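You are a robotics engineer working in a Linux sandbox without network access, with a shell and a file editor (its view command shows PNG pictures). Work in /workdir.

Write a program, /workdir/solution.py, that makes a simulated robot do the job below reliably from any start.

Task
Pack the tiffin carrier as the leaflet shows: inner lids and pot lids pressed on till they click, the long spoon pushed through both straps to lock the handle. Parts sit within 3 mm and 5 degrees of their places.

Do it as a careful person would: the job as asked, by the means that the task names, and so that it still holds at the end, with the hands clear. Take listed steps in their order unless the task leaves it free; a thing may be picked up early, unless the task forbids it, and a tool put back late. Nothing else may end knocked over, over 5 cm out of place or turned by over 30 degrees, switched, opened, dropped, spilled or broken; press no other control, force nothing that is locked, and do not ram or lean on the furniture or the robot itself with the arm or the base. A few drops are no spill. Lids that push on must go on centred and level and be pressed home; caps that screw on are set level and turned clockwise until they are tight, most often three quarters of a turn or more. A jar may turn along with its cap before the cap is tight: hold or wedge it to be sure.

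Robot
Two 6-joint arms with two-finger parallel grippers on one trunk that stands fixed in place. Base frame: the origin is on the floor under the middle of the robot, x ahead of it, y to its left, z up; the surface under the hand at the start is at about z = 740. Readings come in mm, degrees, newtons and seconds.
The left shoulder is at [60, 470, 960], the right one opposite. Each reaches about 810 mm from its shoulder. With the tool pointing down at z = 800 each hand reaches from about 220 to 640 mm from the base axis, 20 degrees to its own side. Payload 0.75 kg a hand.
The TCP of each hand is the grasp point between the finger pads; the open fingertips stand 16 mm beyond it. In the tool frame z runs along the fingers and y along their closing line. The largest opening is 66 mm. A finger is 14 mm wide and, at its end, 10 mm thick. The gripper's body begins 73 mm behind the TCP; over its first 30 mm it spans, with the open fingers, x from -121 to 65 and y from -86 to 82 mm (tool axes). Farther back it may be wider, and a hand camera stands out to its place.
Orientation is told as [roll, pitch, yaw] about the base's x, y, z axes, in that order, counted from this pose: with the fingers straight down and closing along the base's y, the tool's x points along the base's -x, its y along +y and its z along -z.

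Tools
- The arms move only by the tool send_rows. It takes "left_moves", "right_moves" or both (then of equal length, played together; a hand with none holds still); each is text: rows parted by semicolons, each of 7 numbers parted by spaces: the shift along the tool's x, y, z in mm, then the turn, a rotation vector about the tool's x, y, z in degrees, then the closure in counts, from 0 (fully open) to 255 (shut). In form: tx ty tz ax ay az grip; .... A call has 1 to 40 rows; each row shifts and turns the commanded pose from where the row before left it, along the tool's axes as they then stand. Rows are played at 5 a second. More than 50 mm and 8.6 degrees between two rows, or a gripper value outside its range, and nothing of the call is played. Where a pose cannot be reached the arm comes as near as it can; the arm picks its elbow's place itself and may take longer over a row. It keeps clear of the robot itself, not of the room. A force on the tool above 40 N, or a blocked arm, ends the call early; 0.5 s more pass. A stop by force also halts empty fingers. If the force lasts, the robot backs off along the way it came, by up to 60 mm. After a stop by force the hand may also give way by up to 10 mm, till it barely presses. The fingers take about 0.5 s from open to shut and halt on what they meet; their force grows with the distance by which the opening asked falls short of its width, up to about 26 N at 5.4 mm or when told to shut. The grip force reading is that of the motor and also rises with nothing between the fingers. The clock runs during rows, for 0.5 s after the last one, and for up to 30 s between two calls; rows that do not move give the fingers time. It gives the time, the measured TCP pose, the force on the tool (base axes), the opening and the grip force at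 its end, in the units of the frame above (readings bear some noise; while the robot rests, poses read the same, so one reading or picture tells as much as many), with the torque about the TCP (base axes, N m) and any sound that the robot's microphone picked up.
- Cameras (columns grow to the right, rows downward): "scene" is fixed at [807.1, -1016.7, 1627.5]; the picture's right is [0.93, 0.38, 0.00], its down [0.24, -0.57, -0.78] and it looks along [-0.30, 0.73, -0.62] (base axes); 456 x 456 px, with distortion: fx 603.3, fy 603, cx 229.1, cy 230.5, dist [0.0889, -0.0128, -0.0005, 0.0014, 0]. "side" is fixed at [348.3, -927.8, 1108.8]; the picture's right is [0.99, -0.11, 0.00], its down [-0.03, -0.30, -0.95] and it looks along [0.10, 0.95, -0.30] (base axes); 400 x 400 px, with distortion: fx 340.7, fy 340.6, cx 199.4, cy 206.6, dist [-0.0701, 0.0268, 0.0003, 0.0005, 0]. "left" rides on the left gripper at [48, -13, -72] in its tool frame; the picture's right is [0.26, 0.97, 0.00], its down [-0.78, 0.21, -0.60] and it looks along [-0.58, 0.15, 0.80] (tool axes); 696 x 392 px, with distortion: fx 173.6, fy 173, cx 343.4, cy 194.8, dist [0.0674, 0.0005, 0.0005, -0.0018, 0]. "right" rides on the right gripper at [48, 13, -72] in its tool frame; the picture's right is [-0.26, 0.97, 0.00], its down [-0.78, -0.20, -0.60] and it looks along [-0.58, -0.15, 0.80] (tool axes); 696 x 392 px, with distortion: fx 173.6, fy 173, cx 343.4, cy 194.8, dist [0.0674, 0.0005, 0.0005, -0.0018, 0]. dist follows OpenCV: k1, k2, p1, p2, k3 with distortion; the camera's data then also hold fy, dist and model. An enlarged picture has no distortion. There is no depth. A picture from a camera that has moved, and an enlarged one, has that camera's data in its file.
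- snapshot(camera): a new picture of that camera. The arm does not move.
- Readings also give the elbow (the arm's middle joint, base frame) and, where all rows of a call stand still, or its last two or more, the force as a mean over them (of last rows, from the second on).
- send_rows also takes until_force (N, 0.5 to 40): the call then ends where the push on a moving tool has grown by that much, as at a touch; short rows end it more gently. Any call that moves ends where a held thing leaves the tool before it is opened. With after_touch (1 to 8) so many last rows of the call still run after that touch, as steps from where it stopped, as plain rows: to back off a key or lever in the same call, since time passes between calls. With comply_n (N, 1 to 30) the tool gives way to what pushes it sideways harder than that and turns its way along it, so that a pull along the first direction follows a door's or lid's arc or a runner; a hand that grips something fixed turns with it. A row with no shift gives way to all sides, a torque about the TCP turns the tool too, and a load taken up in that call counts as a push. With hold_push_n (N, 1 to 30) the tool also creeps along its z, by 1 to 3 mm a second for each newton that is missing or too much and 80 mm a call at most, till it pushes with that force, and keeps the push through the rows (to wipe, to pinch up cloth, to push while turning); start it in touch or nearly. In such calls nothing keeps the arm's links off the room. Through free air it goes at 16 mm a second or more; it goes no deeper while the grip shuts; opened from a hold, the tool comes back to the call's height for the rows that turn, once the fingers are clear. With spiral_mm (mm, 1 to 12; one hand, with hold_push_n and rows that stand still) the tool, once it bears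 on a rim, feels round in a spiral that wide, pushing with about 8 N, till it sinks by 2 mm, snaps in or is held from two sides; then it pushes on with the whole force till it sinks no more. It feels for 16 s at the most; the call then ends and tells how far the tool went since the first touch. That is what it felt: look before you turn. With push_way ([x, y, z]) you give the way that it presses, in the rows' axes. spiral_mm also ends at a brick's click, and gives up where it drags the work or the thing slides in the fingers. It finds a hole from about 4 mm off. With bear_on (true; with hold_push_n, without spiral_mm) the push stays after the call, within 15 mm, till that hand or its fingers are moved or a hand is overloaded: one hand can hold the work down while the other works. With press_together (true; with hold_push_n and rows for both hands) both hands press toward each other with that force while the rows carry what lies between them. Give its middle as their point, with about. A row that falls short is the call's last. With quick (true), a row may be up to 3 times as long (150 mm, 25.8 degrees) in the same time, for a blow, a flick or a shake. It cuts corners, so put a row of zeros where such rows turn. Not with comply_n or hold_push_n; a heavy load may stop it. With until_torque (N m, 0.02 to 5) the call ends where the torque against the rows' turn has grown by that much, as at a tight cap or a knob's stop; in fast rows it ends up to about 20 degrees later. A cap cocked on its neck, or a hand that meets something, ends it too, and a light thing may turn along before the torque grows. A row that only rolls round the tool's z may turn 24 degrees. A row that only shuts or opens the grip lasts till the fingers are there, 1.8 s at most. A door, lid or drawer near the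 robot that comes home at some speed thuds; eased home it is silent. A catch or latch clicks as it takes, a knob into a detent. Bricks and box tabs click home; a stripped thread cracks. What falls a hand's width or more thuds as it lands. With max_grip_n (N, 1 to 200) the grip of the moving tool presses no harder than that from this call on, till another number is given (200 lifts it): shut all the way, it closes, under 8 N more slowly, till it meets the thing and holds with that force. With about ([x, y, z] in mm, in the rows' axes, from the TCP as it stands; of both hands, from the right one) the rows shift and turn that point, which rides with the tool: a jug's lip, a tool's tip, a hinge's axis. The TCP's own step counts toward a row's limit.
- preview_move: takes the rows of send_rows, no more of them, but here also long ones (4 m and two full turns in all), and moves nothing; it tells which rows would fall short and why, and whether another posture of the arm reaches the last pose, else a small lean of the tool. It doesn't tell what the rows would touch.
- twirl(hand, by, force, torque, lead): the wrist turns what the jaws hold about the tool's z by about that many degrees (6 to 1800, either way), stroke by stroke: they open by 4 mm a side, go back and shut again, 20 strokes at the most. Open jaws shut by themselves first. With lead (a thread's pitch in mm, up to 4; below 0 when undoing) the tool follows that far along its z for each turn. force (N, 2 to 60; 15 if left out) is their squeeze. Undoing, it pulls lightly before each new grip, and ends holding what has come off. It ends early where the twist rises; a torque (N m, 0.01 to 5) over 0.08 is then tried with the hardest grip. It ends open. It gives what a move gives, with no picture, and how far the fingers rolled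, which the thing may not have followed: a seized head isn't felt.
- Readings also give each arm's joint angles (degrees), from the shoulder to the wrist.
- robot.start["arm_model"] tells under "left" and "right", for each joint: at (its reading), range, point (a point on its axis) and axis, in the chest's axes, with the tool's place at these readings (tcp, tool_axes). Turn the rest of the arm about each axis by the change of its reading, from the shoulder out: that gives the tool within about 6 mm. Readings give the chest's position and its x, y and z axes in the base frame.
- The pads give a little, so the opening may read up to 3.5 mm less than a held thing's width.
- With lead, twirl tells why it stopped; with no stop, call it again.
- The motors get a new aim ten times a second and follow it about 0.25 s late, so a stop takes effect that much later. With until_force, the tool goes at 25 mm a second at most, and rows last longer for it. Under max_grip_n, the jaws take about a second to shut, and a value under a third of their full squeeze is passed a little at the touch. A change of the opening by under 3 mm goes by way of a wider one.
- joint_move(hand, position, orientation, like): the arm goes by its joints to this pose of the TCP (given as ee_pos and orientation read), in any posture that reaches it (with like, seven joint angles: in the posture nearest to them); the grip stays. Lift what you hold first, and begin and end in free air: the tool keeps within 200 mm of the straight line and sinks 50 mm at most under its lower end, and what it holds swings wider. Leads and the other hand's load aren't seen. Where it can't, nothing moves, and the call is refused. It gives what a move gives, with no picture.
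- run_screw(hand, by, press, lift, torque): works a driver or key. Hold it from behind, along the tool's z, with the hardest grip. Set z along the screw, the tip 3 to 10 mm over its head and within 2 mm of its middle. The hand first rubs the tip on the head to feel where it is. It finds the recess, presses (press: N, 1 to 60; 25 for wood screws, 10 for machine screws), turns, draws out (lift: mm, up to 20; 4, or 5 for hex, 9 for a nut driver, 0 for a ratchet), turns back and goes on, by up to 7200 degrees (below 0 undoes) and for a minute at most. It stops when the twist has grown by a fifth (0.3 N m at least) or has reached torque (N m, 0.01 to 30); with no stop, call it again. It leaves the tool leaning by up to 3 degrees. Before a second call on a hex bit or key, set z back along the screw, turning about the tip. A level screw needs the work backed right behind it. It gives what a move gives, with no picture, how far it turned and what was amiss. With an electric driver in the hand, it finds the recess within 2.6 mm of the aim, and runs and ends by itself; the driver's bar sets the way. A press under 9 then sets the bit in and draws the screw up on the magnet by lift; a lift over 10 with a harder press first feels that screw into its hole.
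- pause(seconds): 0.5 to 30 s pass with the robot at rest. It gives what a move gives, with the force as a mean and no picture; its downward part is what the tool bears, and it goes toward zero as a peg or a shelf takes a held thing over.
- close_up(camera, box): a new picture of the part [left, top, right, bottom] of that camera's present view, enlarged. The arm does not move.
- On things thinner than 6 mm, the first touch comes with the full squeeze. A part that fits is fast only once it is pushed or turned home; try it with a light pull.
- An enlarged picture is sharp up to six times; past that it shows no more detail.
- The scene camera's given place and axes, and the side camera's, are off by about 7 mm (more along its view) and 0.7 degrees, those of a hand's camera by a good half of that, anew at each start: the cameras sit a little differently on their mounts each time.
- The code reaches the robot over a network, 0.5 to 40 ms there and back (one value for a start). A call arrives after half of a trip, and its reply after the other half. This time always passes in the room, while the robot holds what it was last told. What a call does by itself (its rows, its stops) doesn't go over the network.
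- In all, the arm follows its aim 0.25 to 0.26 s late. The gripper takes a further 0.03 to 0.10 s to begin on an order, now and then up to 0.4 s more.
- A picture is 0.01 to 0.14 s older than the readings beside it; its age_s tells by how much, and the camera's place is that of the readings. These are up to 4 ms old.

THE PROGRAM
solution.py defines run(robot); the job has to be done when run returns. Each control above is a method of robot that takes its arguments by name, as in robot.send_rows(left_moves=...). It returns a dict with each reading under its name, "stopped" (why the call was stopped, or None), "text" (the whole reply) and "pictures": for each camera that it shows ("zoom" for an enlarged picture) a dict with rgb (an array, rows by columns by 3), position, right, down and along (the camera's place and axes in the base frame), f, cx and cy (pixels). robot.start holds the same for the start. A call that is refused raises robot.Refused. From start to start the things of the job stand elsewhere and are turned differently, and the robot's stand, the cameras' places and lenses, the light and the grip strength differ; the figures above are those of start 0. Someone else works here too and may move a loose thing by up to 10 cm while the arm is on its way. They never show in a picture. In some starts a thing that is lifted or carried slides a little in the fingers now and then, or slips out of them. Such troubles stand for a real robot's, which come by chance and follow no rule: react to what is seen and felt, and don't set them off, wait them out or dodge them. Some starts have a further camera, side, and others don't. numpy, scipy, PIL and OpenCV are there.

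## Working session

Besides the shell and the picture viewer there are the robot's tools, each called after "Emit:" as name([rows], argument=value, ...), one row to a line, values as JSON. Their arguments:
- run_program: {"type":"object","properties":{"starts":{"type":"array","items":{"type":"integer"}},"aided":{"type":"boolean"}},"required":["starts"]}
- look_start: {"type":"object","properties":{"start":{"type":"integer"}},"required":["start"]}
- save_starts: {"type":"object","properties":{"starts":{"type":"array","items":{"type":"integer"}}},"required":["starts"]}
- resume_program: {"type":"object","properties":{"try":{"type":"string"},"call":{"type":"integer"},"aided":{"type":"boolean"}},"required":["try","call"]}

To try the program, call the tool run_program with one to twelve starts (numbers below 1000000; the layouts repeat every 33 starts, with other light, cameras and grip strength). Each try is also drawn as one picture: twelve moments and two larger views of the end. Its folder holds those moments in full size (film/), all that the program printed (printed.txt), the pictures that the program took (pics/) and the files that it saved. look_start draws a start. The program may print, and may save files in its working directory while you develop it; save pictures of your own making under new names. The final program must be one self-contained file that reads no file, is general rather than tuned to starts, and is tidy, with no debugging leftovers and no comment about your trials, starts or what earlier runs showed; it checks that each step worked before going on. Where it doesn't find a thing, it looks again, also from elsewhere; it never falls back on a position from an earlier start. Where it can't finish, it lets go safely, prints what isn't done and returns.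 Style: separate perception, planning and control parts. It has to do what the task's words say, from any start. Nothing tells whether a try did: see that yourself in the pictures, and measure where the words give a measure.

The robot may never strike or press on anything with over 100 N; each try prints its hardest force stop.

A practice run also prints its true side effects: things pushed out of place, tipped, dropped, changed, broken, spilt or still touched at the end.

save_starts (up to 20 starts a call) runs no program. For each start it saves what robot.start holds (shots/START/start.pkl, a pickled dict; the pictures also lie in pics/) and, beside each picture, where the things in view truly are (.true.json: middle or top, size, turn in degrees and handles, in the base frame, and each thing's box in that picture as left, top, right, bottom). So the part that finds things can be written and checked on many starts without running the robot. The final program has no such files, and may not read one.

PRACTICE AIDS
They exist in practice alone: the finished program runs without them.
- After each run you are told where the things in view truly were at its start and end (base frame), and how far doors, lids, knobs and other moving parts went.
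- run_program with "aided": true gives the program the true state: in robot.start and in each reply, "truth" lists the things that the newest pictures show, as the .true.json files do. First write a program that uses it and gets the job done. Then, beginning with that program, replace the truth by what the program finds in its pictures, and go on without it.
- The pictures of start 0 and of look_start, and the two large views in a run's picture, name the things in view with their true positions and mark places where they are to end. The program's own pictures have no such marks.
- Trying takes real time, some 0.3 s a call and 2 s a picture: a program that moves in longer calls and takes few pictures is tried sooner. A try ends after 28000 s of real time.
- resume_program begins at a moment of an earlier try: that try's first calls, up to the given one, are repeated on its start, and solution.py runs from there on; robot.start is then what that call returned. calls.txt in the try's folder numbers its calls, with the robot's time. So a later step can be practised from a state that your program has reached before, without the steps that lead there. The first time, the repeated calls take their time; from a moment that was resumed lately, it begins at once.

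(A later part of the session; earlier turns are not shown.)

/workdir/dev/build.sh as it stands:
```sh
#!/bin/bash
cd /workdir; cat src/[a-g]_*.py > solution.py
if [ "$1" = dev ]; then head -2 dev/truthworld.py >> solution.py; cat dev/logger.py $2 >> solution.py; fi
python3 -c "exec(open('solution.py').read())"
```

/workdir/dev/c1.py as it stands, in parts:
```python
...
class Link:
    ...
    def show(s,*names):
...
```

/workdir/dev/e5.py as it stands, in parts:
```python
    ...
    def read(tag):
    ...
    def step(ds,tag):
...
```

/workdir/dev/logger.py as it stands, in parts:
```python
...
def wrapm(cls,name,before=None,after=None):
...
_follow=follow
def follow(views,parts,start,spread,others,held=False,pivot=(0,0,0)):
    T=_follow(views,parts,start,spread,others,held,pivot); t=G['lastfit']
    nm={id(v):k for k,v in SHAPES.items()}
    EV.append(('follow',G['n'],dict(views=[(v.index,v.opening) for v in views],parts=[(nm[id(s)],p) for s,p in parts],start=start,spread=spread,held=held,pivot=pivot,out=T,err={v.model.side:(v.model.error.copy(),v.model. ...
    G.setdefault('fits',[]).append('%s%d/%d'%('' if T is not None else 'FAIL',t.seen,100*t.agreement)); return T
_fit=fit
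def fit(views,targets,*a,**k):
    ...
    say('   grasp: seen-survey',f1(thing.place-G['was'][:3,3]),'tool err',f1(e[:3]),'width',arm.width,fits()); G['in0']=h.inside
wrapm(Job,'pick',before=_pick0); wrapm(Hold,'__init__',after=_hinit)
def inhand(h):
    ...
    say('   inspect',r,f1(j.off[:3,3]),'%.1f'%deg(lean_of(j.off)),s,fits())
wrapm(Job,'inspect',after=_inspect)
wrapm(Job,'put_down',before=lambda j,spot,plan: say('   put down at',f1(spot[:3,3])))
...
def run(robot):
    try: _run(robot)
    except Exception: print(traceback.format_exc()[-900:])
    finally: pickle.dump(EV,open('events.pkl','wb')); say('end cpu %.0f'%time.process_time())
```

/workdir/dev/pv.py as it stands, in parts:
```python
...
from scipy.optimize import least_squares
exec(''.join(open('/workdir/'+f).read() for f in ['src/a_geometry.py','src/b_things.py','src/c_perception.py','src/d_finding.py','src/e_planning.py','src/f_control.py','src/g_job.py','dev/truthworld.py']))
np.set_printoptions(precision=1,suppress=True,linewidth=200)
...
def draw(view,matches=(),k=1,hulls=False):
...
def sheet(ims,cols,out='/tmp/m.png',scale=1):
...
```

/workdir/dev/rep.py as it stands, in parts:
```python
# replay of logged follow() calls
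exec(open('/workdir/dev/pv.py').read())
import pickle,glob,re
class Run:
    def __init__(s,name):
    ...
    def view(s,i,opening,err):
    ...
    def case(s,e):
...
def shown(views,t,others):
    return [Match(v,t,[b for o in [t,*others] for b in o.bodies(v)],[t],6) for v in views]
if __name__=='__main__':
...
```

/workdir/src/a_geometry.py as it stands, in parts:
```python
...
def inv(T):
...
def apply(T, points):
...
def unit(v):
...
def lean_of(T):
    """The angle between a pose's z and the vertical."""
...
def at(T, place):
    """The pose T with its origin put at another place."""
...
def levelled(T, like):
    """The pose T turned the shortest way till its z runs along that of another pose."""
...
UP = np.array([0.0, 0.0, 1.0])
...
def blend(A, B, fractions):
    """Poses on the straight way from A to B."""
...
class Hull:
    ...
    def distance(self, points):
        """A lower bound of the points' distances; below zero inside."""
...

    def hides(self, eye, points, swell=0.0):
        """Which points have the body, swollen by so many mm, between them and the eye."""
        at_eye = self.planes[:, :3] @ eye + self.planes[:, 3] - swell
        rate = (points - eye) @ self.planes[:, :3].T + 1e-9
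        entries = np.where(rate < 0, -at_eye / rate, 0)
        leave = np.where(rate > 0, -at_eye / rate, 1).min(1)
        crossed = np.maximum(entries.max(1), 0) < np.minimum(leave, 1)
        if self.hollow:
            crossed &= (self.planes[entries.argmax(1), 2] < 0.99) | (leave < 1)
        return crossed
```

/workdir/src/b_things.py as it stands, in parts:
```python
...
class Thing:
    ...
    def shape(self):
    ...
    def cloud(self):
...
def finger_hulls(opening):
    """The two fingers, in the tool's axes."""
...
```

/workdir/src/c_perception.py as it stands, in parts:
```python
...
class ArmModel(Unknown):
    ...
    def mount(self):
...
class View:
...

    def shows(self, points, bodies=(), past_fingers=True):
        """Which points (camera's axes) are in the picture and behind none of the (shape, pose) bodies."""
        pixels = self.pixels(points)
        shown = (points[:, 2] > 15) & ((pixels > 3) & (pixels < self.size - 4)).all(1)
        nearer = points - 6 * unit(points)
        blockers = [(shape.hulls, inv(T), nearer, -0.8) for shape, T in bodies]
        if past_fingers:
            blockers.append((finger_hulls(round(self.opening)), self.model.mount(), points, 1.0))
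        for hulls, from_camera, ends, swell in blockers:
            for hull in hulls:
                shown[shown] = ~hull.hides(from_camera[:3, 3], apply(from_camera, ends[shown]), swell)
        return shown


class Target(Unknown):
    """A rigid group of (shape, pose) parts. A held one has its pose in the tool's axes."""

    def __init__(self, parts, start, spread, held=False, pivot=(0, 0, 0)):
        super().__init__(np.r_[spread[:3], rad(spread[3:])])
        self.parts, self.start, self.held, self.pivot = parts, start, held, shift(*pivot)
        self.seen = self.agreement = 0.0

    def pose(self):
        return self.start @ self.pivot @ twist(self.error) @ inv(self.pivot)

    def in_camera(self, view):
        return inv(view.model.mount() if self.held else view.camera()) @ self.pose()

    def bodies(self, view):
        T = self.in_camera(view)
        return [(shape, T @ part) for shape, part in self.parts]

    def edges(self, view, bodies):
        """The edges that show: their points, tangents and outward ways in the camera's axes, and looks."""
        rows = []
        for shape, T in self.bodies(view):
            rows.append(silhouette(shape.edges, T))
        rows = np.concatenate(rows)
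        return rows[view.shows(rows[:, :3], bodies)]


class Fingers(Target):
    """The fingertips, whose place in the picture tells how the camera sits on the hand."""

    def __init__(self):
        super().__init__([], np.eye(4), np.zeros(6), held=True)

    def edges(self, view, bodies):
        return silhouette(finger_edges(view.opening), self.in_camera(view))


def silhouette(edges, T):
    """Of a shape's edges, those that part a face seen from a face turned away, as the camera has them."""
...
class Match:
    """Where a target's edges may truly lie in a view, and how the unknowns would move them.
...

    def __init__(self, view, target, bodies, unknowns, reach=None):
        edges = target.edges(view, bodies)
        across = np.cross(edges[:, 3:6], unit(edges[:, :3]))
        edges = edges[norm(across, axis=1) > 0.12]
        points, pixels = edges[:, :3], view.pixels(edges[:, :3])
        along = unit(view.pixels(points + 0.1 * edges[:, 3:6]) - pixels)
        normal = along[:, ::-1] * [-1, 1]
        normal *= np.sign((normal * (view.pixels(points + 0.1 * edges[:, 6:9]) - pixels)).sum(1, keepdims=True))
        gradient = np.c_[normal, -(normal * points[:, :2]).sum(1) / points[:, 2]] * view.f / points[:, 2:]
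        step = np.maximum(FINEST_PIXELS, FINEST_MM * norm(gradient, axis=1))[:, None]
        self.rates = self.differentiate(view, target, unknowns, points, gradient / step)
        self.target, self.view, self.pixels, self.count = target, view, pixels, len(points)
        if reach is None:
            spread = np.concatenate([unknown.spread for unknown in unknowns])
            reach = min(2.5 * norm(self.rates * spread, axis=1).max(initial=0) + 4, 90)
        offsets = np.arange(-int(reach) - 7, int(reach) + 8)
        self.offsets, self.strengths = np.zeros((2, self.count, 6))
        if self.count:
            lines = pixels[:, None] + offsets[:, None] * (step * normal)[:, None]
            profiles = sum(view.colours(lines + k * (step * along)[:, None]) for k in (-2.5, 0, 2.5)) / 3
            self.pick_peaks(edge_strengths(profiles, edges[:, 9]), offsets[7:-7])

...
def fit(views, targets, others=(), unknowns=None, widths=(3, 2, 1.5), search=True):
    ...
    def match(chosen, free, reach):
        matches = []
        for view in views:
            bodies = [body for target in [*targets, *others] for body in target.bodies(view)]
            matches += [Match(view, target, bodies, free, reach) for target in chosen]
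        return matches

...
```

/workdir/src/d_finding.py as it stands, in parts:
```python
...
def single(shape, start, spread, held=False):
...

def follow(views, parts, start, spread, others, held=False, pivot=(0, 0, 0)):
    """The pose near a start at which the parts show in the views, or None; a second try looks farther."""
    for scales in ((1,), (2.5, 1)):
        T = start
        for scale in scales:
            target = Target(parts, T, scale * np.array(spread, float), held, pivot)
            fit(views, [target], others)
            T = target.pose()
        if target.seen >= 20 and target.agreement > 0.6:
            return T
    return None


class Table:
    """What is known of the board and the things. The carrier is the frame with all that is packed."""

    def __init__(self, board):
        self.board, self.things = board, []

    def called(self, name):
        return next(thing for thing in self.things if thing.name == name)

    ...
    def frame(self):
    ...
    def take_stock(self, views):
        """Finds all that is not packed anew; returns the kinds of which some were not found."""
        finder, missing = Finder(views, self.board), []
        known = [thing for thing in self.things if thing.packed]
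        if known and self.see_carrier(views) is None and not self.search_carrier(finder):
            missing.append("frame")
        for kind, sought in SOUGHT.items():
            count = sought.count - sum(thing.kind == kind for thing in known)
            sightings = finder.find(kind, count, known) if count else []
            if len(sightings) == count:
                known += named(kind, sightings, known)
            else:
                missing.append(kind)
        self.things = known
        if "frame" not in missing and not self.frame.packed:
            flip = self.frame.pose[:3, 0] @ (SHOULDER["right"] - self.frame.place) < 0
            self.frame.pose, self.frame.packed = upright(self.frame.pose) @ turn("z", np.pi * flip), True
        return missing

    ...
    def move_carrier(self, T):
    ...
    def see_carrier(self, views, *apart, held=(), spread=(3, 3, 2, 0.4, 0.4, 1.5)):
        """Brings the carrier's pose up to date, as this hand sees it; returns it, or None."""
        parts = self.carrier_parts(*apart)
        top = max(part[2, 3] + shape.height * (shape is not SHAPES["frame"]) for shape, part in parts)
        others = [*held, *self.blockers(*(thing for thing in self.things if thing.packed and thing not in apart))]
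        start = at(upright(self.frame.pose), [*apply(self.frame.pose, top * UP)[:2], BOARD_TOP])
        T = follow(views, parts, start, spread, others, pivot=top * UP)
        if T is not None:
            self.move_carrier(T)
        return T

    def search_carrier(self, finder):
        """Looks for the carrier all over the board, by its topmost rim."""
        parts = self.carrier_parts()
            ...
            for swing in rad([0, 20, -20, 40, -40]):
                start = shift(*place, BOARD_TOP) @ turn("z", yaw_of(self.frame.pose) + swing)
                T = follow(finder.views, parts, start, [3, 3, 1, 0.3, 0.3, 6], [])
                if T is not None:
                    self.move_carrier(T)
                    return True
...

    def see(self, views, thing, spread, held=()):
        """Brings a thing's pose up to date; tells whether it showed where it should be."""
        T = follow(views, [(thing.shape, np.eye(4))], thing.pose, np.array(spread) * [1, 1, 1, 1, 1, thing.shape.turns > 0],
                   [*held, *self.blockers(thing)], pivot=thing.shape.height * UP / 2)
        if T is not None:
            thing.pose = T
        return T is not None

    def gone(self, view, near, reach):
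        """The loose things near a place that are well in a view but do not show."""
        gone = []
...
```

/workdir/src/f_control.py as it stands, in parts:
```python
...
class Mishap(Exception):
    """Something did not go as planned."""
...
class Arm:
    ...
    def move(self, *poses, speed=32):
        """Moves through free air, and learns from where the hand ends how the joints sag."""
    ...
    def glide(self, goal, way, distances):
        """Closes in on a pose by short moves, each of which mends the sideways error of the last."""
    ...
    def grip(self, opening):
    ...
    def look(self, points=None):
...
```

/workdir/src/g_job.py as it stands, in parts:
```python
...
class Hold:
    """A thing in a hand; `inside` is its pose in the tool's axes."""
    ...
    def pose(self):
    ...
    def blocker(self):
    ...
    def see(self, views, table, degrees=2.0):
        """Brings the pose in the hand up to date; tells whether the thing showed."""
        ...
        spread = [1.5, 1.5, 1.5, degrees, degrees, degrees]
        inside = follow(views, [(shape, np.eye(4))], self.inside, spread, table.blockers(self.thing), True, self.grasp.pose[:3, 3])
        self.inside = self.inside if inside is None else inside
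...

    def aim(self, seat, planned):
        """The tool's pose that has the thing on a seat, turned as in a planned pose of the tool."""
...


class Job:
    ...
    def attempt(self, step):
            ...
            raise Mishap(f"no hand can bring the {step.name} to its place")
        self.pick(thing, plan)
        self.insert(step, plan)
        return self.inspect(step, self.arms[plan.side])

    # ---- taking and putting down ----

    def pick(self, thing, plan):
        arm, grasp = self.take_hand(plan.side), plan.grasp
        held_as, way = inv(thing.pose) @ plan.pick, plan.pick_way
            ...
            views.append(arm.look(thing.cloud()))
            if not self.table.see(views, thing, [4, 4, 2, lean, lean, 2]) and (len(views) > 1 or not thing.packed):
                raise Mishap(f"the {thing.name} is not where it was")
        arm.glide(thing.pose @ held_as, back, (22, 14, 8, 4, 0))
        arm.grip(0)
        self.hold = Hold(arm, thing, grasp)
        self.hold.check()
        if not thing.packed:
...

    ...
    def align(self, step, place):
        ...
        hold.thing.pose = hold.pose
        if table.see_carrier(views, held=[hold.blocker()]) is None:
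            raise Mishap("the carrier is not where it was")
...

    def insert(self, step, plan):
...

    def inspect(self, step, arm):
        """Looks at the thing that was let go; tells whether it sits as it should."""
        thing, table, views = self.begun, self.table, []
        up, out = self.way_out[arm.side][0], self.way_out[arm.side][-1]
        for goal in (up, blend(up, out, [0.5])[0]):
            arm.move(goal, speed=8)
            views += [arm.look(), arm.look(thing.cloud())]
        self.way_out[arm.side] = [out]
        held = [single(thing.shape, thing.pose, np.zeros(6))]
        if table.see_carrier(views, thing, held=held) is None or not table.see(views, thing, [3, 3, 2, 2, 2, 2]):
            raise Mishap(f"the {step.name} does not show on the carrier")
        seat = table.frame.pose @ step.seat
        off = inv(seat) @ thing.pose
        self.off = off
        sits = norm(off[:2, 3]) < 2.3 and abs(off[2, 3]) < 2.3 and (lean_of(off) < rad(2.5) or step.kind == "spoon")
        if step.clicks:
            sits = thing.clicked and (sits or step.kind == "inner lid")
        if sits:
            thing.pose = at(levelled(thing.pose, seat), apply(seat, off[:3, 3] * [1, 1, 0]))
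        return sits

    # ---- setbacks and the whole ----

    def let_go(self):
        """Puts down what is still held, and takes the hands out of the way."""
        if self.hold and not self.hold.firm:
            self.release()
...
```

View /tmp/m.png

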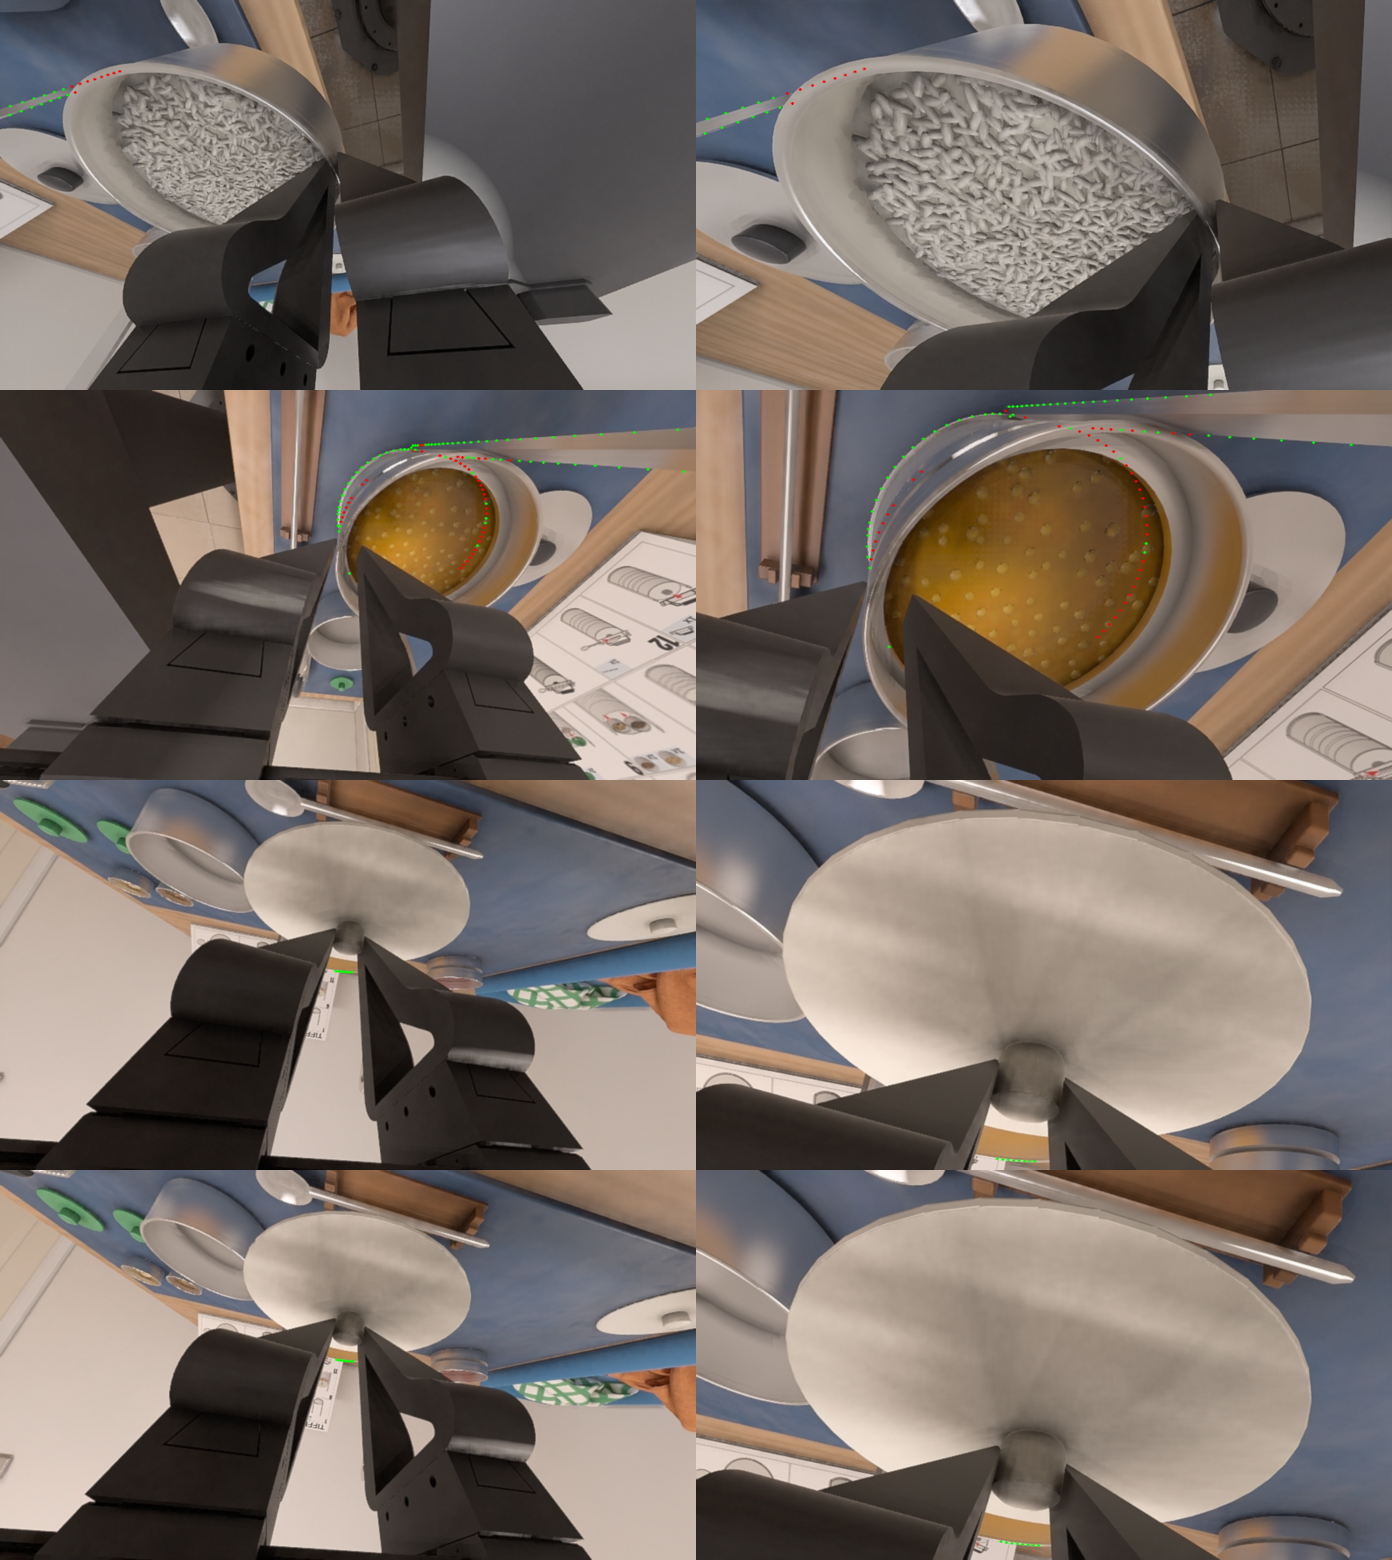

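```bash
cd /workdir && cat > dev/ed.py <<'E'
def sub(f,a,b,n=1):
    f={'a':'a_geometry','b':'b_things','c':'c_perception','d':'d_finding','e':'e_planning','f':'f_control','g':'g_job'}.get(f,f)
    f='/workdir/src/%s.py'%f if '/' not in f else '/workdir/'+f
    s=open(f).read(); assert a in s,(f,a); open(f,'w').write(s.replace(a,b,n))
def between(f,a,b,new):
    """replace from the start of a up to (not including) b"""
    f={'a':'a_geometry','b':'b_things','c':'c_perception','d':'d_finding','e':'e_planning','f':'f_control','g':'g_job'}.get(f,f)
    f='/workdir/src/%s.py'%f if '/' not in f else '/workdir/'+f
    s=open(f).read(); i=s.index(a); j=s.index(b,i+1) if b else len(s); open(f,'w').write(s[:i]+new+s[j:])
E
python3 - <<'E'
exec(open('/workdir/dev/ed.py').read())
between('a','    def hides(',None,'''    def hides(self, eye, points, swell=0.0, short=0.0):
        """Which points have the body, swollen by so many mm, between the eye and a place `short` of them."""
        rays = points - eye
        at_eye = self.planes[:, :3] @ eye + self.planes[:, 3] - swell
        rate = (rays - short * unit(rays)) @ self.planes[:, :3].T + 1e-9
        entries = np.where(rate < 0, -at_eye / rate, 0)
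        leave = np.where(rate > 0, -at_eye / rate, 1).min(1)
        crossed = np.maximum(entries.max(1), 0) < np.minimum(leave, 1)
        if self.hollow:
            crossed &= (self.planes[entries.argmax(1), 2] < 0.99) | (self.distance(points) > -2.2)
        return crossed
''')
between('c','    def shows(','class Target','''    def shows(self, points, others=(), own=()):
        """Which points (camera's axes) are in the picture, and not behind the fingers or a (shape, pose) body."""
        pixels = self.pixels(points)
        shown = (points[:, 2] > 15) & ((pixels > 3) & (pixels < self.size - 4)).all(1)
        blockers = [(shape.hulls, inv(T), 1.2, 6) for shape, T in others] + [(shape.hulls, inv(T), -0.8, 6) for shape, T in own]
        for hulls, from_camera, swell, short in [(finger_hulls(round(self.opening)), self.model.mount(), 1.0, 0), *blockers]:
            for hull in hulls:
                shown[shown] = ~hull.hides(from_camera[:3, 3], apply(from_camera, points[shown]), swell, short)
        return shown


''')
between('c','    def edges(self, view, bodies):\n        """The edges that show','class Fingers','''    def edges(self, view, others):
        """The edges that show past other bodies: points, tangents and outward ways in the camera's axes, and looks."""
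        own = self.bodies(view)
        rows = np.concatenate([silhouette(shape.edges, T) for shape, T in own])
        return rows[view.shows(rows[:, :3], others, own)]

    @property
    def found(self):
        return self.seen >= 20 and self.agreement > 0.6

    @property
    def absent(self):
        return self.seen >= 40 and self.agreement < 0.45


''')
sub('c','''    def edges(self, view, bodies):
        return silhouette(finger''','''    def edges(self, view, others):
        return silhouette(finger''')
sub('c','''    def __init__(self, view, target, bodies, unknowns, reach=None):
        edges = target.edges(view, bodies)''','''    def __init__(self, view, target, others, unknowns, reach=None):
        edges = target.edges(view, others)''')
sub('c','''            bodies = [body for target in [*targets, *others] for body in target.bodies(view)]
            matches += [Match(view, target, bodies, free, reach) for target in chosen]''','''            bodies = [(owner, body) for owner in [*targets, *others] for body in owner.bodies(view)]
            matches += [Match(view, target, [body for owner, body in bodies if owner is not target], free, reach)
                        for target in chosen]''')
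between('d','def follow(','class Table','''def follow(views, parts, start, spread, others, held=False, pivot=(0, 0, 0)):
    """The target of some parts, fitted near a start; if they don't show there, a second try looks farther."""
    def attempt(begin, scale):
        target = Target(parts, begin, scale * np.array(spread, float), held, pivot)
        fit(views, [target], others)
        return target

    near = attempt(start, 1)
    if near.found or near.seen < 20:
        return near
    far = attempt(attempt(start, 2.5).pose(), 1)
    return far if far.found and far.agreement > 0.7 else near


''')
sub('d','if known and self.see_carrier(views) is None and not','if known and not self.see_carrier(views).found and not')
sub('d','''as this hand sees it; returns it, or None."""''','''as this hand sees it; returns its target."""''')
sub('d','''        T = follow(views, parts, start, spread, others, pivot=top * UP)
        if T is not None:
            self.move_carrier(T)
        return T
''','''        target = follow(views, parts, start, spread, others, pivot=top * UP)
        if target.found:
            self.move_carrier(target.pose())
        return target
''')
sub('d','''                T = follow(finder.views, parts, start, [3, 3, 1, 0.3, 0.3, 6], [])
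                if T is not None:
                    self.move_carrier(T)''','''                target = follow(finder.views, parts, start, [3, 3, 1, 0.3, 0.3, 6], [])
                if target.found:
                    self.move_carrier(target.pose())''')
between('d','    def see(self, views, thing','    def gone(','''    def see(self, views, thing, spread, held=()):
        """Brings a thing's pose up to date; returns its target."""
        spread = np.array(spread) * [1, 1, 1, 1, 1, thing.shape.turns > 0]
        target = follow(views, [(thing.shape, np.eye(4))], thing.pose, spread, [*held, *self.blockers(thing)],
                        pivot=thing.shape.height * UP / 2)
        if target.found:
            thing.pose = target.pose()
        return target

''')
between('g','        inside = follow(views','    def aim(','''        target = follow(views, [(shape, np.eye(4))], self.inside, spread, table.blockers(self.thing), True, self.grasp.pose[:3, 3])
        if target.found:
            self.inside = target.pose()
        return target.found

''')
sub('g','''        self.pick(thing, plan)
        self.insert(step, plan)
        return self.inspect(step, self.arms[plan.side])
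''','''        views, place = self.approach(thing, plan)
        if thing.packed and self.sits(step, views):
            return True
        self.pick(thing, plan, place)
        self.insert(step, plan)
        return self.inspect(step, self.arms[plan.side])
''')
sub('g','''    def pick(self, thing, plan):
        arm, grasp''','''    def approach(self, thing, plan):
        """Brings the open hand close to a thing; returns its views and the tool's pose for the grasp."""
        arm, grasp''')
sub('g','''            if not self.table.see(views, thing, [4, 4, 2, lean, lean, 2]) and (len(views) > 1 or not thing.packed):
                raise Mishap(f"the {thing.name} is not where it was")
        arm.glide(thing.pose @ held_as, back, (22, 14, 8, 4, 0))
        arm.grip(0)
        self.hold = Hold(arm, thing, grasp)
''','''            target = self.table.see(views, thing, [4, 4, 2, lean, lean, 2])
            if target.absent or (len(views) > 1 and not target.found):
                raise Mishap(f"the {thing.name} is not where it was")
        return views, thing.pose @ held_as

    def pick(self, thing, plan, place):
        arm = self.arms[plan.side]
        arm.glide(place, unit(plan.pick_way[-2]), (22, 14, 8, 4, 0))
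        arm.grip(0)
        self.hold = Hold(arm, thing, plan.grasp)
''')
sub('g','''        self.pick(thing, plan)
        self.put_down''','''        self.pick(thing, plan, self.approach(thing, plan)[1])
        self.put_down''')
sub('g','if table.see_carrier(views, held=[hold.blocker()]) is None:','if table.see_carrier(views, held=[hold.blocker()]).absent:')
between('g','    def inspect(','    # ---- setbacks','''    def inspect(self, step, arm):
        """Takes the hand off the thing and looks at it; tells whether it sits as it should."""
        up, out = self.way_out[arm.side][0], self.way_out[arm.side][-1]
        views = []
        for goal in (up, blend(up, out, [0.5])[0]):
            arm.move(goal, speed=8)
            views += [arm.look(), arm.look(self.begun.cloud())]
        self.way_out[arm.side] = [out]
        return self.sits(step, views)

    def sits(self, step, views):
        thing, table = self.begun, self.table
        carrier = table.see_carrier(views, thing, held=[single(thing.shape, thing.pose, np.zeros(6))])
        if carrier.absent or not table.see(views, thing, [3, 3, 2, 2, 2, 2]).found:
            raise Mishap(f"the {step.name} does not show on the carrier")
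        seat = table.frame.pose @ step.seat
        off = inv(seat) @ thing.pose
        self.off = off
        sits = norm(off[:2, 3]) < 2.5 and -4.5 < off[2, 3] < 3 and (lean_of(off) < rad(2.2) or step.kind == "spoon")
        if step.clicks:
            sits = thing.clicked and (sits or step.kind == "inner lid")
        if sits:
            thing.pose = at(levelled(thing.pose, seat), apply(seat, off[:3, 3] * [1, 1, 0]))
        return sits

''')
sub('dev/logger.py',"T=_follow(views,parts,start,spread,others,held,pivot); t=G['lastfit']","t=_follow(views,parts,start,spread,others,held,pivot); T=t.pose() if t.found else None")
sub('dev/logger.py',"t.seen,100*t.agreement)); return T","t.seen,100*t.agreement)); return t")
sub('dev/logger.py',"wrapm(Job,'pick',before=_pick0)","wrapm(Job,'approach',before=_pick0)")
sub('dev/logger.py',"wrapm(Job,'inspect',after=_inspect)","wrapm(Job,'sits',after=_inspect)")
sub('dev/logger.py',"    except Exception: print(traceback.format_exc()[-900:])","    except RuntimeError: pass\n    except Exception: print(traceback.format_exc()[-700:])")
sub('dev/rep.py',"for o in [t,*others] for b","for o in others for b")
E
python3 dev/rep.py 020_start3 020_start0 020_start4 020_start18;  dev/build.sh dev
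```

```text
020_start3 55 ['frame'] 20 1.00 [ 0.3  0.1 -0. ] [-0.  -0.  -0.6]
020_start3 203 ['frame', 'tier'] 264 0.83 [ 0.4 -0.4  3.2] [0.3 0.3 2.4]
020_start3 287 ['frame', 'tier', 'tier'] 14 1.00 [-0.3  0.8  1.5] [0.1 0.  0. ]
020_start3 350 ['frame', 'tier', 'tier'] 16 1.00 [0.2 0.8 1.2] [ 0.1 -0.   0. ]
020_start0 141 ['tier', 'frame'] 279 0.91 [0.1 1.  2.7] [-0.   0.3  0.3]
020_start0 225 ['tier'] 14 0.86 [0.1 0.1 0. ] [ 0. -0.  0.]
020_start0 228 ['tier', 'tier', 'frame'] 77 0.64 [-1.1  3.9  1.3] [ 0.1  0.  -0. ]
020_start0 292 ['tier'] 16 0.88 [0.1 0.2 0. ] [ 0. -0.  0.]
020_start0 295 ['tier'] 0 0.00 [0. 0. 0.] [0. 0. 0.]
020_start0 331 ['tier', 'tier', 'frame', 'inner lid'] 0 0.00 [0. 0. 0.] [0. 0. 0.]
020_start0 413 ['tier', 'tier', 'frame', 'inner lid'] 440 0.67 [-0.1  2.1  1.6] [-0.5  0.4  1.1]
020_start4 52 ['tier'] 42 0.57 [-0.4  0.4 -1.8] [ 7.8  4.2 -1.2]
020_start4 55 ['tier'] 66 0.45 [ 0.2 -0.1  1.7] [0.4 2.1 0.2]
020_start4 55 ['frame'] 4 1.00 [ 0.8 -0.1 -0. ] [ 0.   0.  -0.2]
020_start4 57 ['tier'] 37 0.30 [ 0.4 -0.9  0.8] [ 0.1 -1.1  1.7]
020_start4 117 ['frame'] 10 1.00 [ 0.5 -0.1 -0. ] [ 0.   0.  -0.2]
020_start4 246 ['tier'] 12 0.75 [-0.   0.1  0. ] [-0.3  0.3 -0.6]
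020_start4 249 ['frame', 'tier'] 0 0.00 [0. 0. 0.] [0. 0. 0.]
020_start4 251 ['tier'] 15 0.47 [ 0. -0. -0.] [ 0.  -0.   0.1]
020_start4 334 ['frame', 'tier'] 253 0.85 [-0.1 -0.3  1.4] [ 0.2  0.1 -0.1]
020_start18 117 ['tier', 'frame'] 215 0.94 [ 0.3 -0.4  3.9] [-0.1 -0.1 -0.5]
020_start18 181 ['tier', 'frame'] 236 0.85 [ 0.4 -0.6  3.3] [ 0.1 -0.2  0.3]
020_start18 245 ['tier', 'frame'] 235 0.83 [ 0.3 -0.3  3. ] [-0.  -0.1  0.5]
020_start18 312 ['tier', 'frame'] 221 0.84 [ 0.4 -0.5  2.4] [-0.1 -0.1 -0. ]
```

View /tmp/m.png

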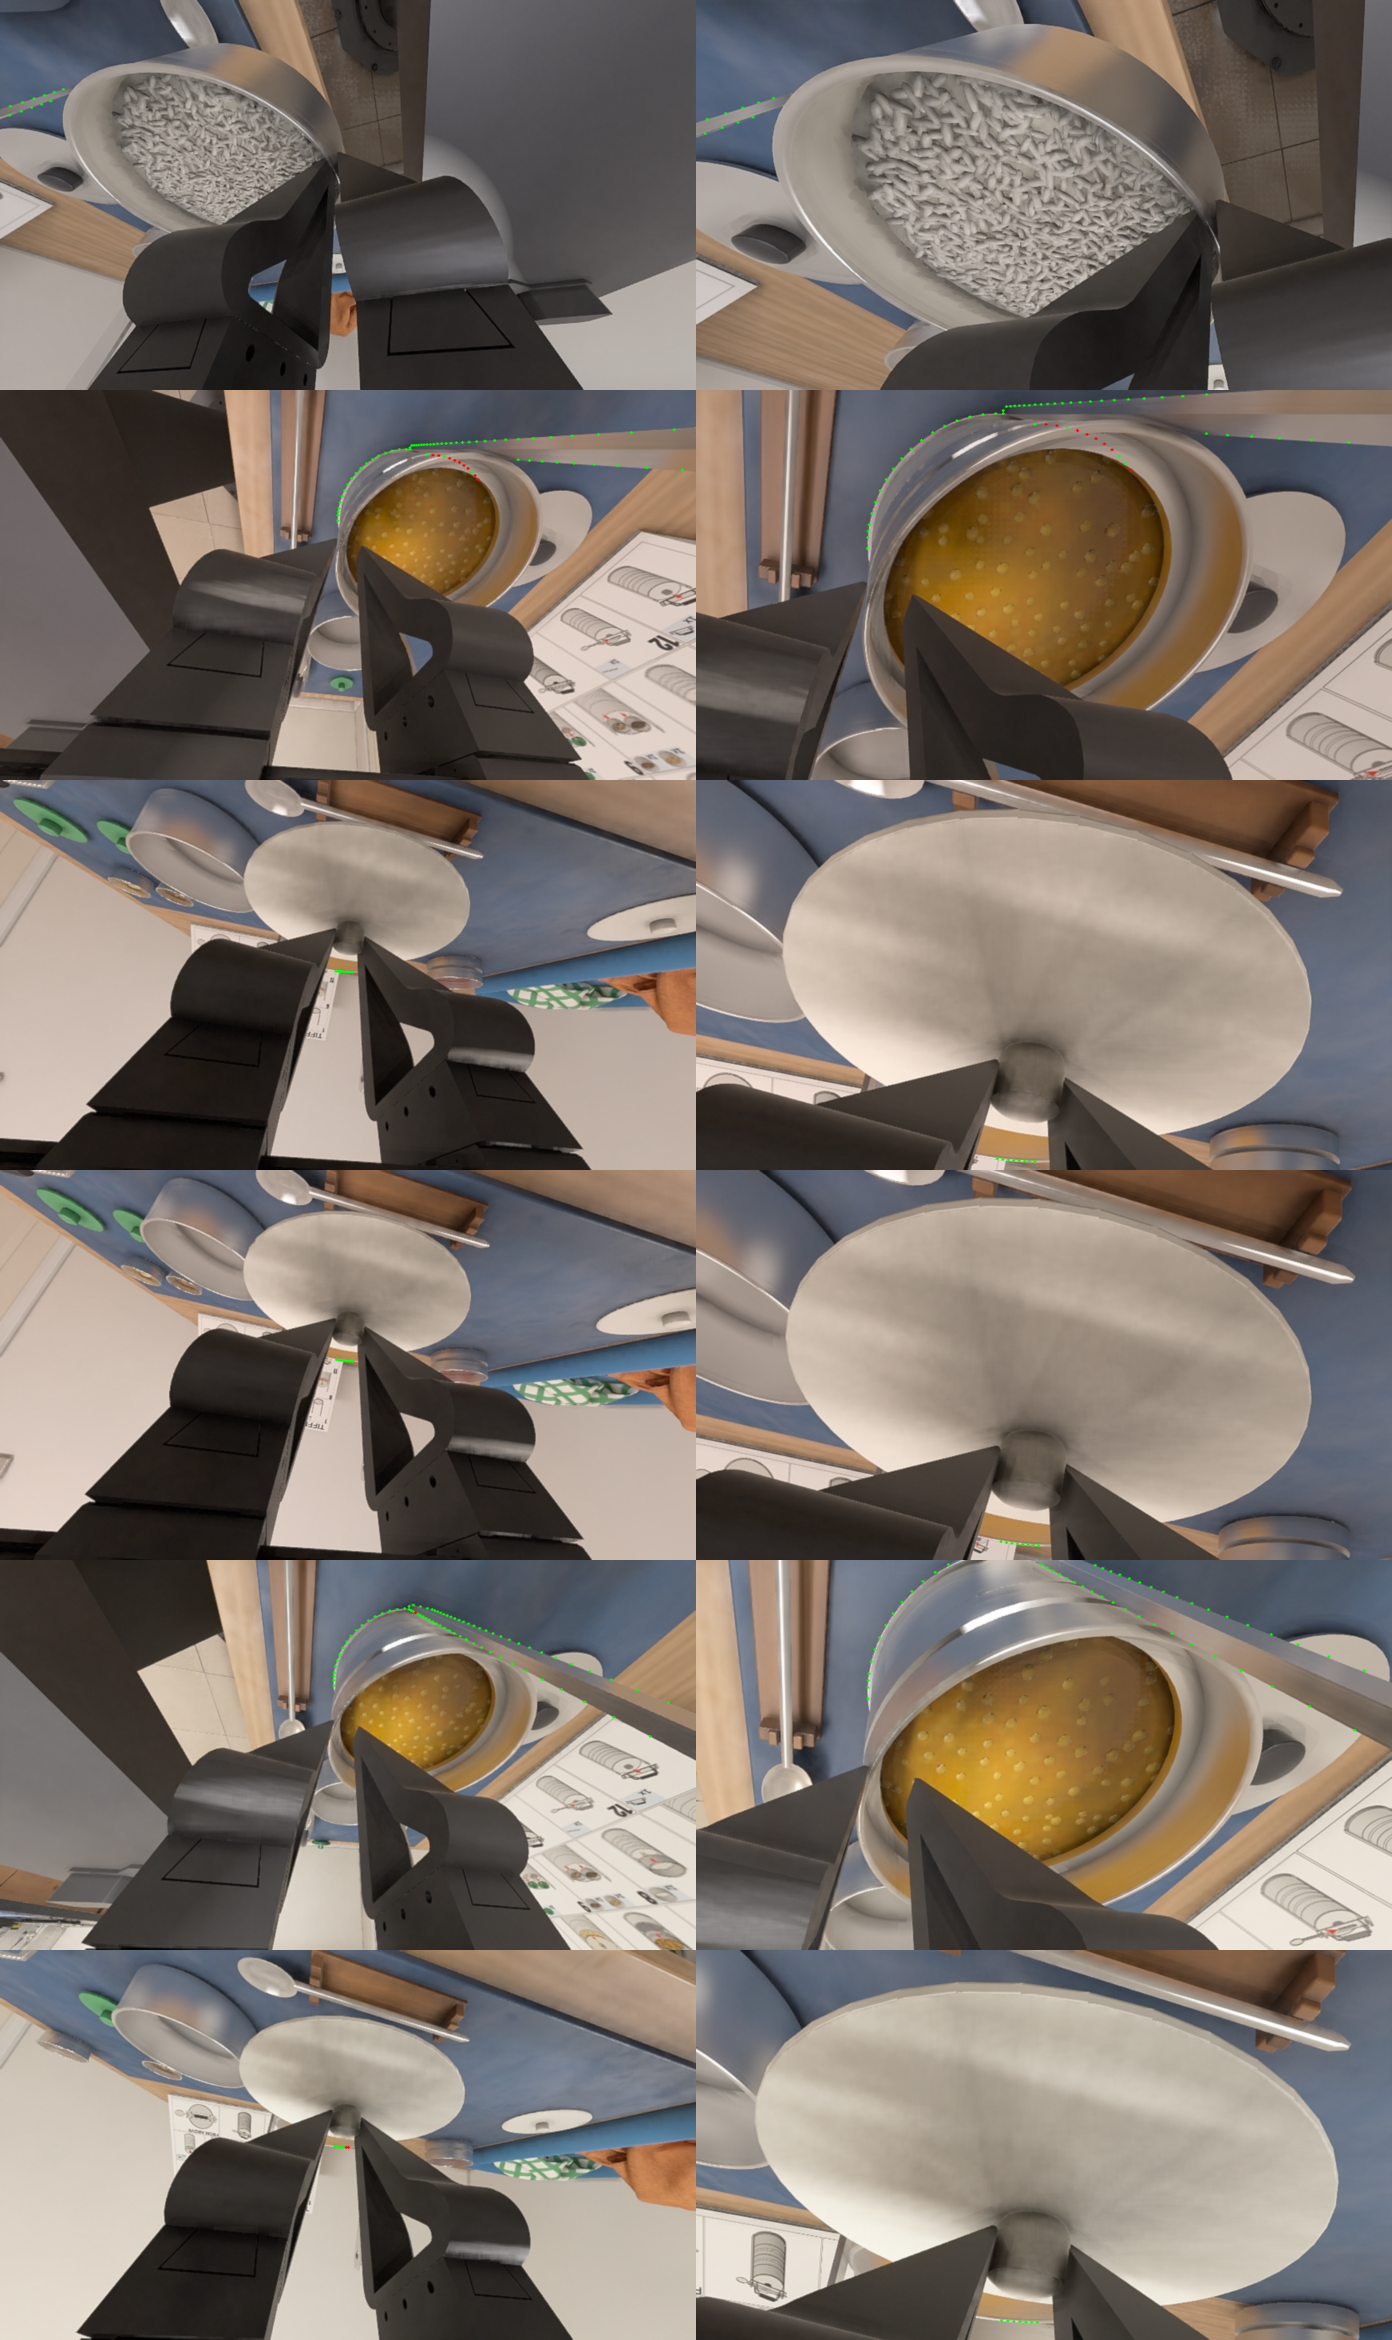

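```bash
cd /workdir && grep -v -E "glide|bear|^\S+ \S+     [a-z]" runs/020_start4/log.txt | cut -c1-200 | head -24; grep -A9 -m1 "pick inner" runs/020_start0/log.txt | cut -c1-200
```

```text
[37 58] survey missing [] board (518.2 120.8) l(1.0 -0.2 0.3 -3.1 -2.4 0.5)(-5.6 6.4 4.1) r(-0.9 -0.1 0.0 2.4 -2.4 -0.0)(0.8 1.0 3.0)
[37 58] == pick rice tier right rating 23 tilt 50 heading 87>45 
[49 101]    grasp: seen-survey (2.4 -2.9 2.8) tool err (-1.2 -1.7 0.4) width 3.6 85/61 158/62
[52 105]    lifted hand(0.0 0.0 0.0)(0.0 0.0 0.0) lean 1.1/7 w 4.0 FAIL40/57
[55 111]    MISHAP the carrier is not where it was FAIL15/100 FAIL6/100
[55 111]    put down at (622.7 -35.0 750.0)
[99 182] survey missing [] board (518.2 120.8) l(1.0 -0.2 0.3 -3.1 -2.4 0.5)(-5.6 6.4 4.1) r(-0.9 -0.1 0.0 2.4 -2.4 -0.0)(0.8 1.0 3.0)
[99 182] == pick rice tier right rating 23 tilt 50 heading 73>45 
[111 215]    grasp: seen-survey (0.8 -4.1 2.7) tool err (-1.2 -0.7 -0.2) width 2.5 FAIL45/53 1748/84 93/66 162/71
[114 218]    lifted hand(-3.0 5.3 0.5)(3.7 2.8 -1.5) lean 4.9/3 w 2.5 41/65
[117 224]    MISHAP the carrier is not where it was 86/70 FAIL12/100
[117 224]    put down at (622.7 -35.0 750.0)
[161 295] survey missing [] board (518.2 120.8) l(1.0 -0.2 0.3 -3.1 -2.4 0.5)(-5.6 6.4 4.1) r(-0.9 -0.1 0.0 2.4 -2.4 -0.0)(0.8 1.0 3.0)
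[161 295] == pick rice tier right rating 24 tilt 50 heading 72>45 
[173 329]    grasp: seen-survey (0.2 -4.2 3.8) tool err (-0.3 0.1 1.1) width 2.8 42/78 1761/84 92/73 163/70
[176 332]    lifted hand(-3.1 2.2 -0.9)(3.6 2.9 1.2) lean 4.8/3 w 3.3 40/65
[179 338]    align rel (-130.9 0.7 78.2) ERR(-1.9 -2.3 4.2) hand(-1.3 -1.9 -1.7)(-1.8 1.0 0.1) lean 1.3/2 fr (472.9 119.8 750.0) 0.1 -89.9 82/80 33/90
[182 340]    align rel (-33.9 1.6 63.9) ERR(-1.9 1.7 3.9) hand(-0.1 3.8 -0.2)(0.4 -0.2 -2.2) lean 0.2/1 fr (473.8 119.0 750.5) 0.1 -89.8 84/67 65/90
[187 346]    align rel (-3.8 -9.5 16.0) ERR(-4.8 -8.5 5.0) hand(1.1 -4.5 0.2)(-0.8 -0.6 2.4) lean 1.3/2 fr (476.3 123.6 749.6) 0.2 -90.3 77/61 44/88
[201 367]    inspect False (-0.3 1.7 -3.0) 0.5 TRUE(0.0 1.0 0.0) tilt 0 frame (468.0 129.0) -89.0 310/90 384/75
[201 367] == pick rice tier left rating 32 tilt 0 heading -88>-89 again
[215 393]    grasp: seen-survey (0.2 -0.1 -0.7) tool err (1.1 2.2 0.1) width 3.4 60/90 119/94
[219 396]    align rel (0.4 0.2 20.4) ERR(-0.6 0.2 0.4) hand(2.1 -4.9 0.6)(-0.0 0.5 3.2) lean 0.8/1 fr (478.1 123.9 751.4) 0.3 -90.1 80/90 93/94
[230 406]    inspect True (0.7 -0.6 -1.4) 0.6 TRUE(-1.0 -0.1 -0.0) tilt 0 frame (468.0 123.0) -92.0 236/92 237/94
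[206 322] == pick inner lid left rating 24 tilt 41 heading -0>-3 
[218 340]      glide (0.2 -1.4 -0.9)
[219 340]    grasp: seen-survey (-1.1 2.4 1.2) tool err (-1.0 -1.7 1.4) width 14.2 66/100 126/100
[222 344]    lifted hand(1.3 -1.6 0.9)(-0.6 0.1 -1.1) lean 1.0/0 w 14.2 40/100
[225 348]    align rel (-122.1 6.9 38.6) ERR(4.9 2.9 -0.9) hand(0.2 -0.0 0.0)(-0.1 -0.2 -0.1) lean 1.1/2 fr (408.3 15.1 752.5) 0.1 -92.3 80/100 36/75 FAIL14/85
[228 350]    MISHAP the carrier is not where it was 80/100 FAIL95/58
[229 353]    put down at (538.3 200.9 750.0)
[234 363]      glide (0.5 -0.6 0.9)
[235 365]      bear 5 n1 (1.4 -1.5 4.5) F (-1.0 -0.3 16.6)
[273 422] survey missing [] board (462.0 16.2) l(0.5 -0.7 0.4 -2.9 -1.6 -1.1)(2.8 0.0 -3.5) r(-0.2 -0.1 0.6 -0.6 0.1 -3.7)(2.1 7.7 -1.7)
```

```bash
cd /workdir && cat > dev/show.py <<'E'
# show.py run n:k:view ... : replay the k-th follow at call n and draw that view
exec(open('/workdir/dev/rep.py').read().split("if __name__")[0])
r=Run(sys.argv[1]); ims=[]
for a in sys.argv[2:]:
    n,k,vi=(list(map(int,a.split(':')))+[-1])[:3]; e=[e for m,e in r.fol if m==n][k]
    views,parts,others=r.case(e); t=follow(views,parts,e['start'],e['spread'],others,e['held'],e['pivot']); m=shown(views,t,others)
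    print(a,[k for k,_ in e['parts']],t.seen,'%.2f'%t.agreement,t.error[:3],deg(t.error[3:]),'doubt',t.doubt[:3],deg(t.doubt[3:])); ims.append(draw(views[vi],m))
sheet(ims,2)
E
python3 dev/show.py 020_start4 167:0 169:0 187:0 187:1 || python3 -c "
exec(open('/workdir/dev/rep.py').read().split('if __name__')[0])
print([n for n,e in Run('020_start4').fol])"
```

```text
167:0 ['tier'] 163 0.71 [-0.  -0.1  0. ] [0.1 0.1 0. ] doubt [0.3 0.4 0.2] [0.2 0.2 0. ]
[41, 43, 52, 55, 55, 57, 99, 103, 105, 114, 117, 117, 119, 161, 165, 167, 176, 179, 179, 182, 182, 187, 187, 201, 201, 207, 209, 219, 219, 230, 230, 235, 237, 246, 249, 249, 251, 293, 298, 300, 309, 312, 312, 315, 315, 320, 320, 334]Traceback (most recent call last):
  File "/workdir/dev/show.py", line 5, in <module>
    n,k,vi=(list(map(int,a.split(':')))+[-1])[:3]; e=[e for m,e in r.fol if m==n][k]
                                                     ~~~~~~~~~~~~~~~~~~~~~~~~~~~~^^^
IndexError: list index out of range
```

```bash
cd /workdir && python3 dev/show.py 020_start4 167:0 176:0 187:0 187:1
```

```text
167:0 ['tier'] 163 0.71 [-0.  -0.1  0. ] [0.1 0.1 0. ] doubt [0.3 0.4 0.2] [0.2 0.2 0. ]
176:0 ['tier'] 40 0.65 [-0.5  0.  -3.6] [3.6 2.9 1.2] doubt [1.5 1.4 0.6] [0.8 0.3 1.6]
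187:0 ['tier'] 75 0.57 [ 0.2 -1.2  0.8] [-0.6 -0.6  2.2] doubt [1.5 1.3 0.4] [0.5 0.3 1.5]
187:1 ['frame'] 36 0.89 [-4.5  2.4 -0.3] [-0.  -0.2 -0.3] doubt [0.6 0.5 1. ] [0.4 0.4 1.3]
```

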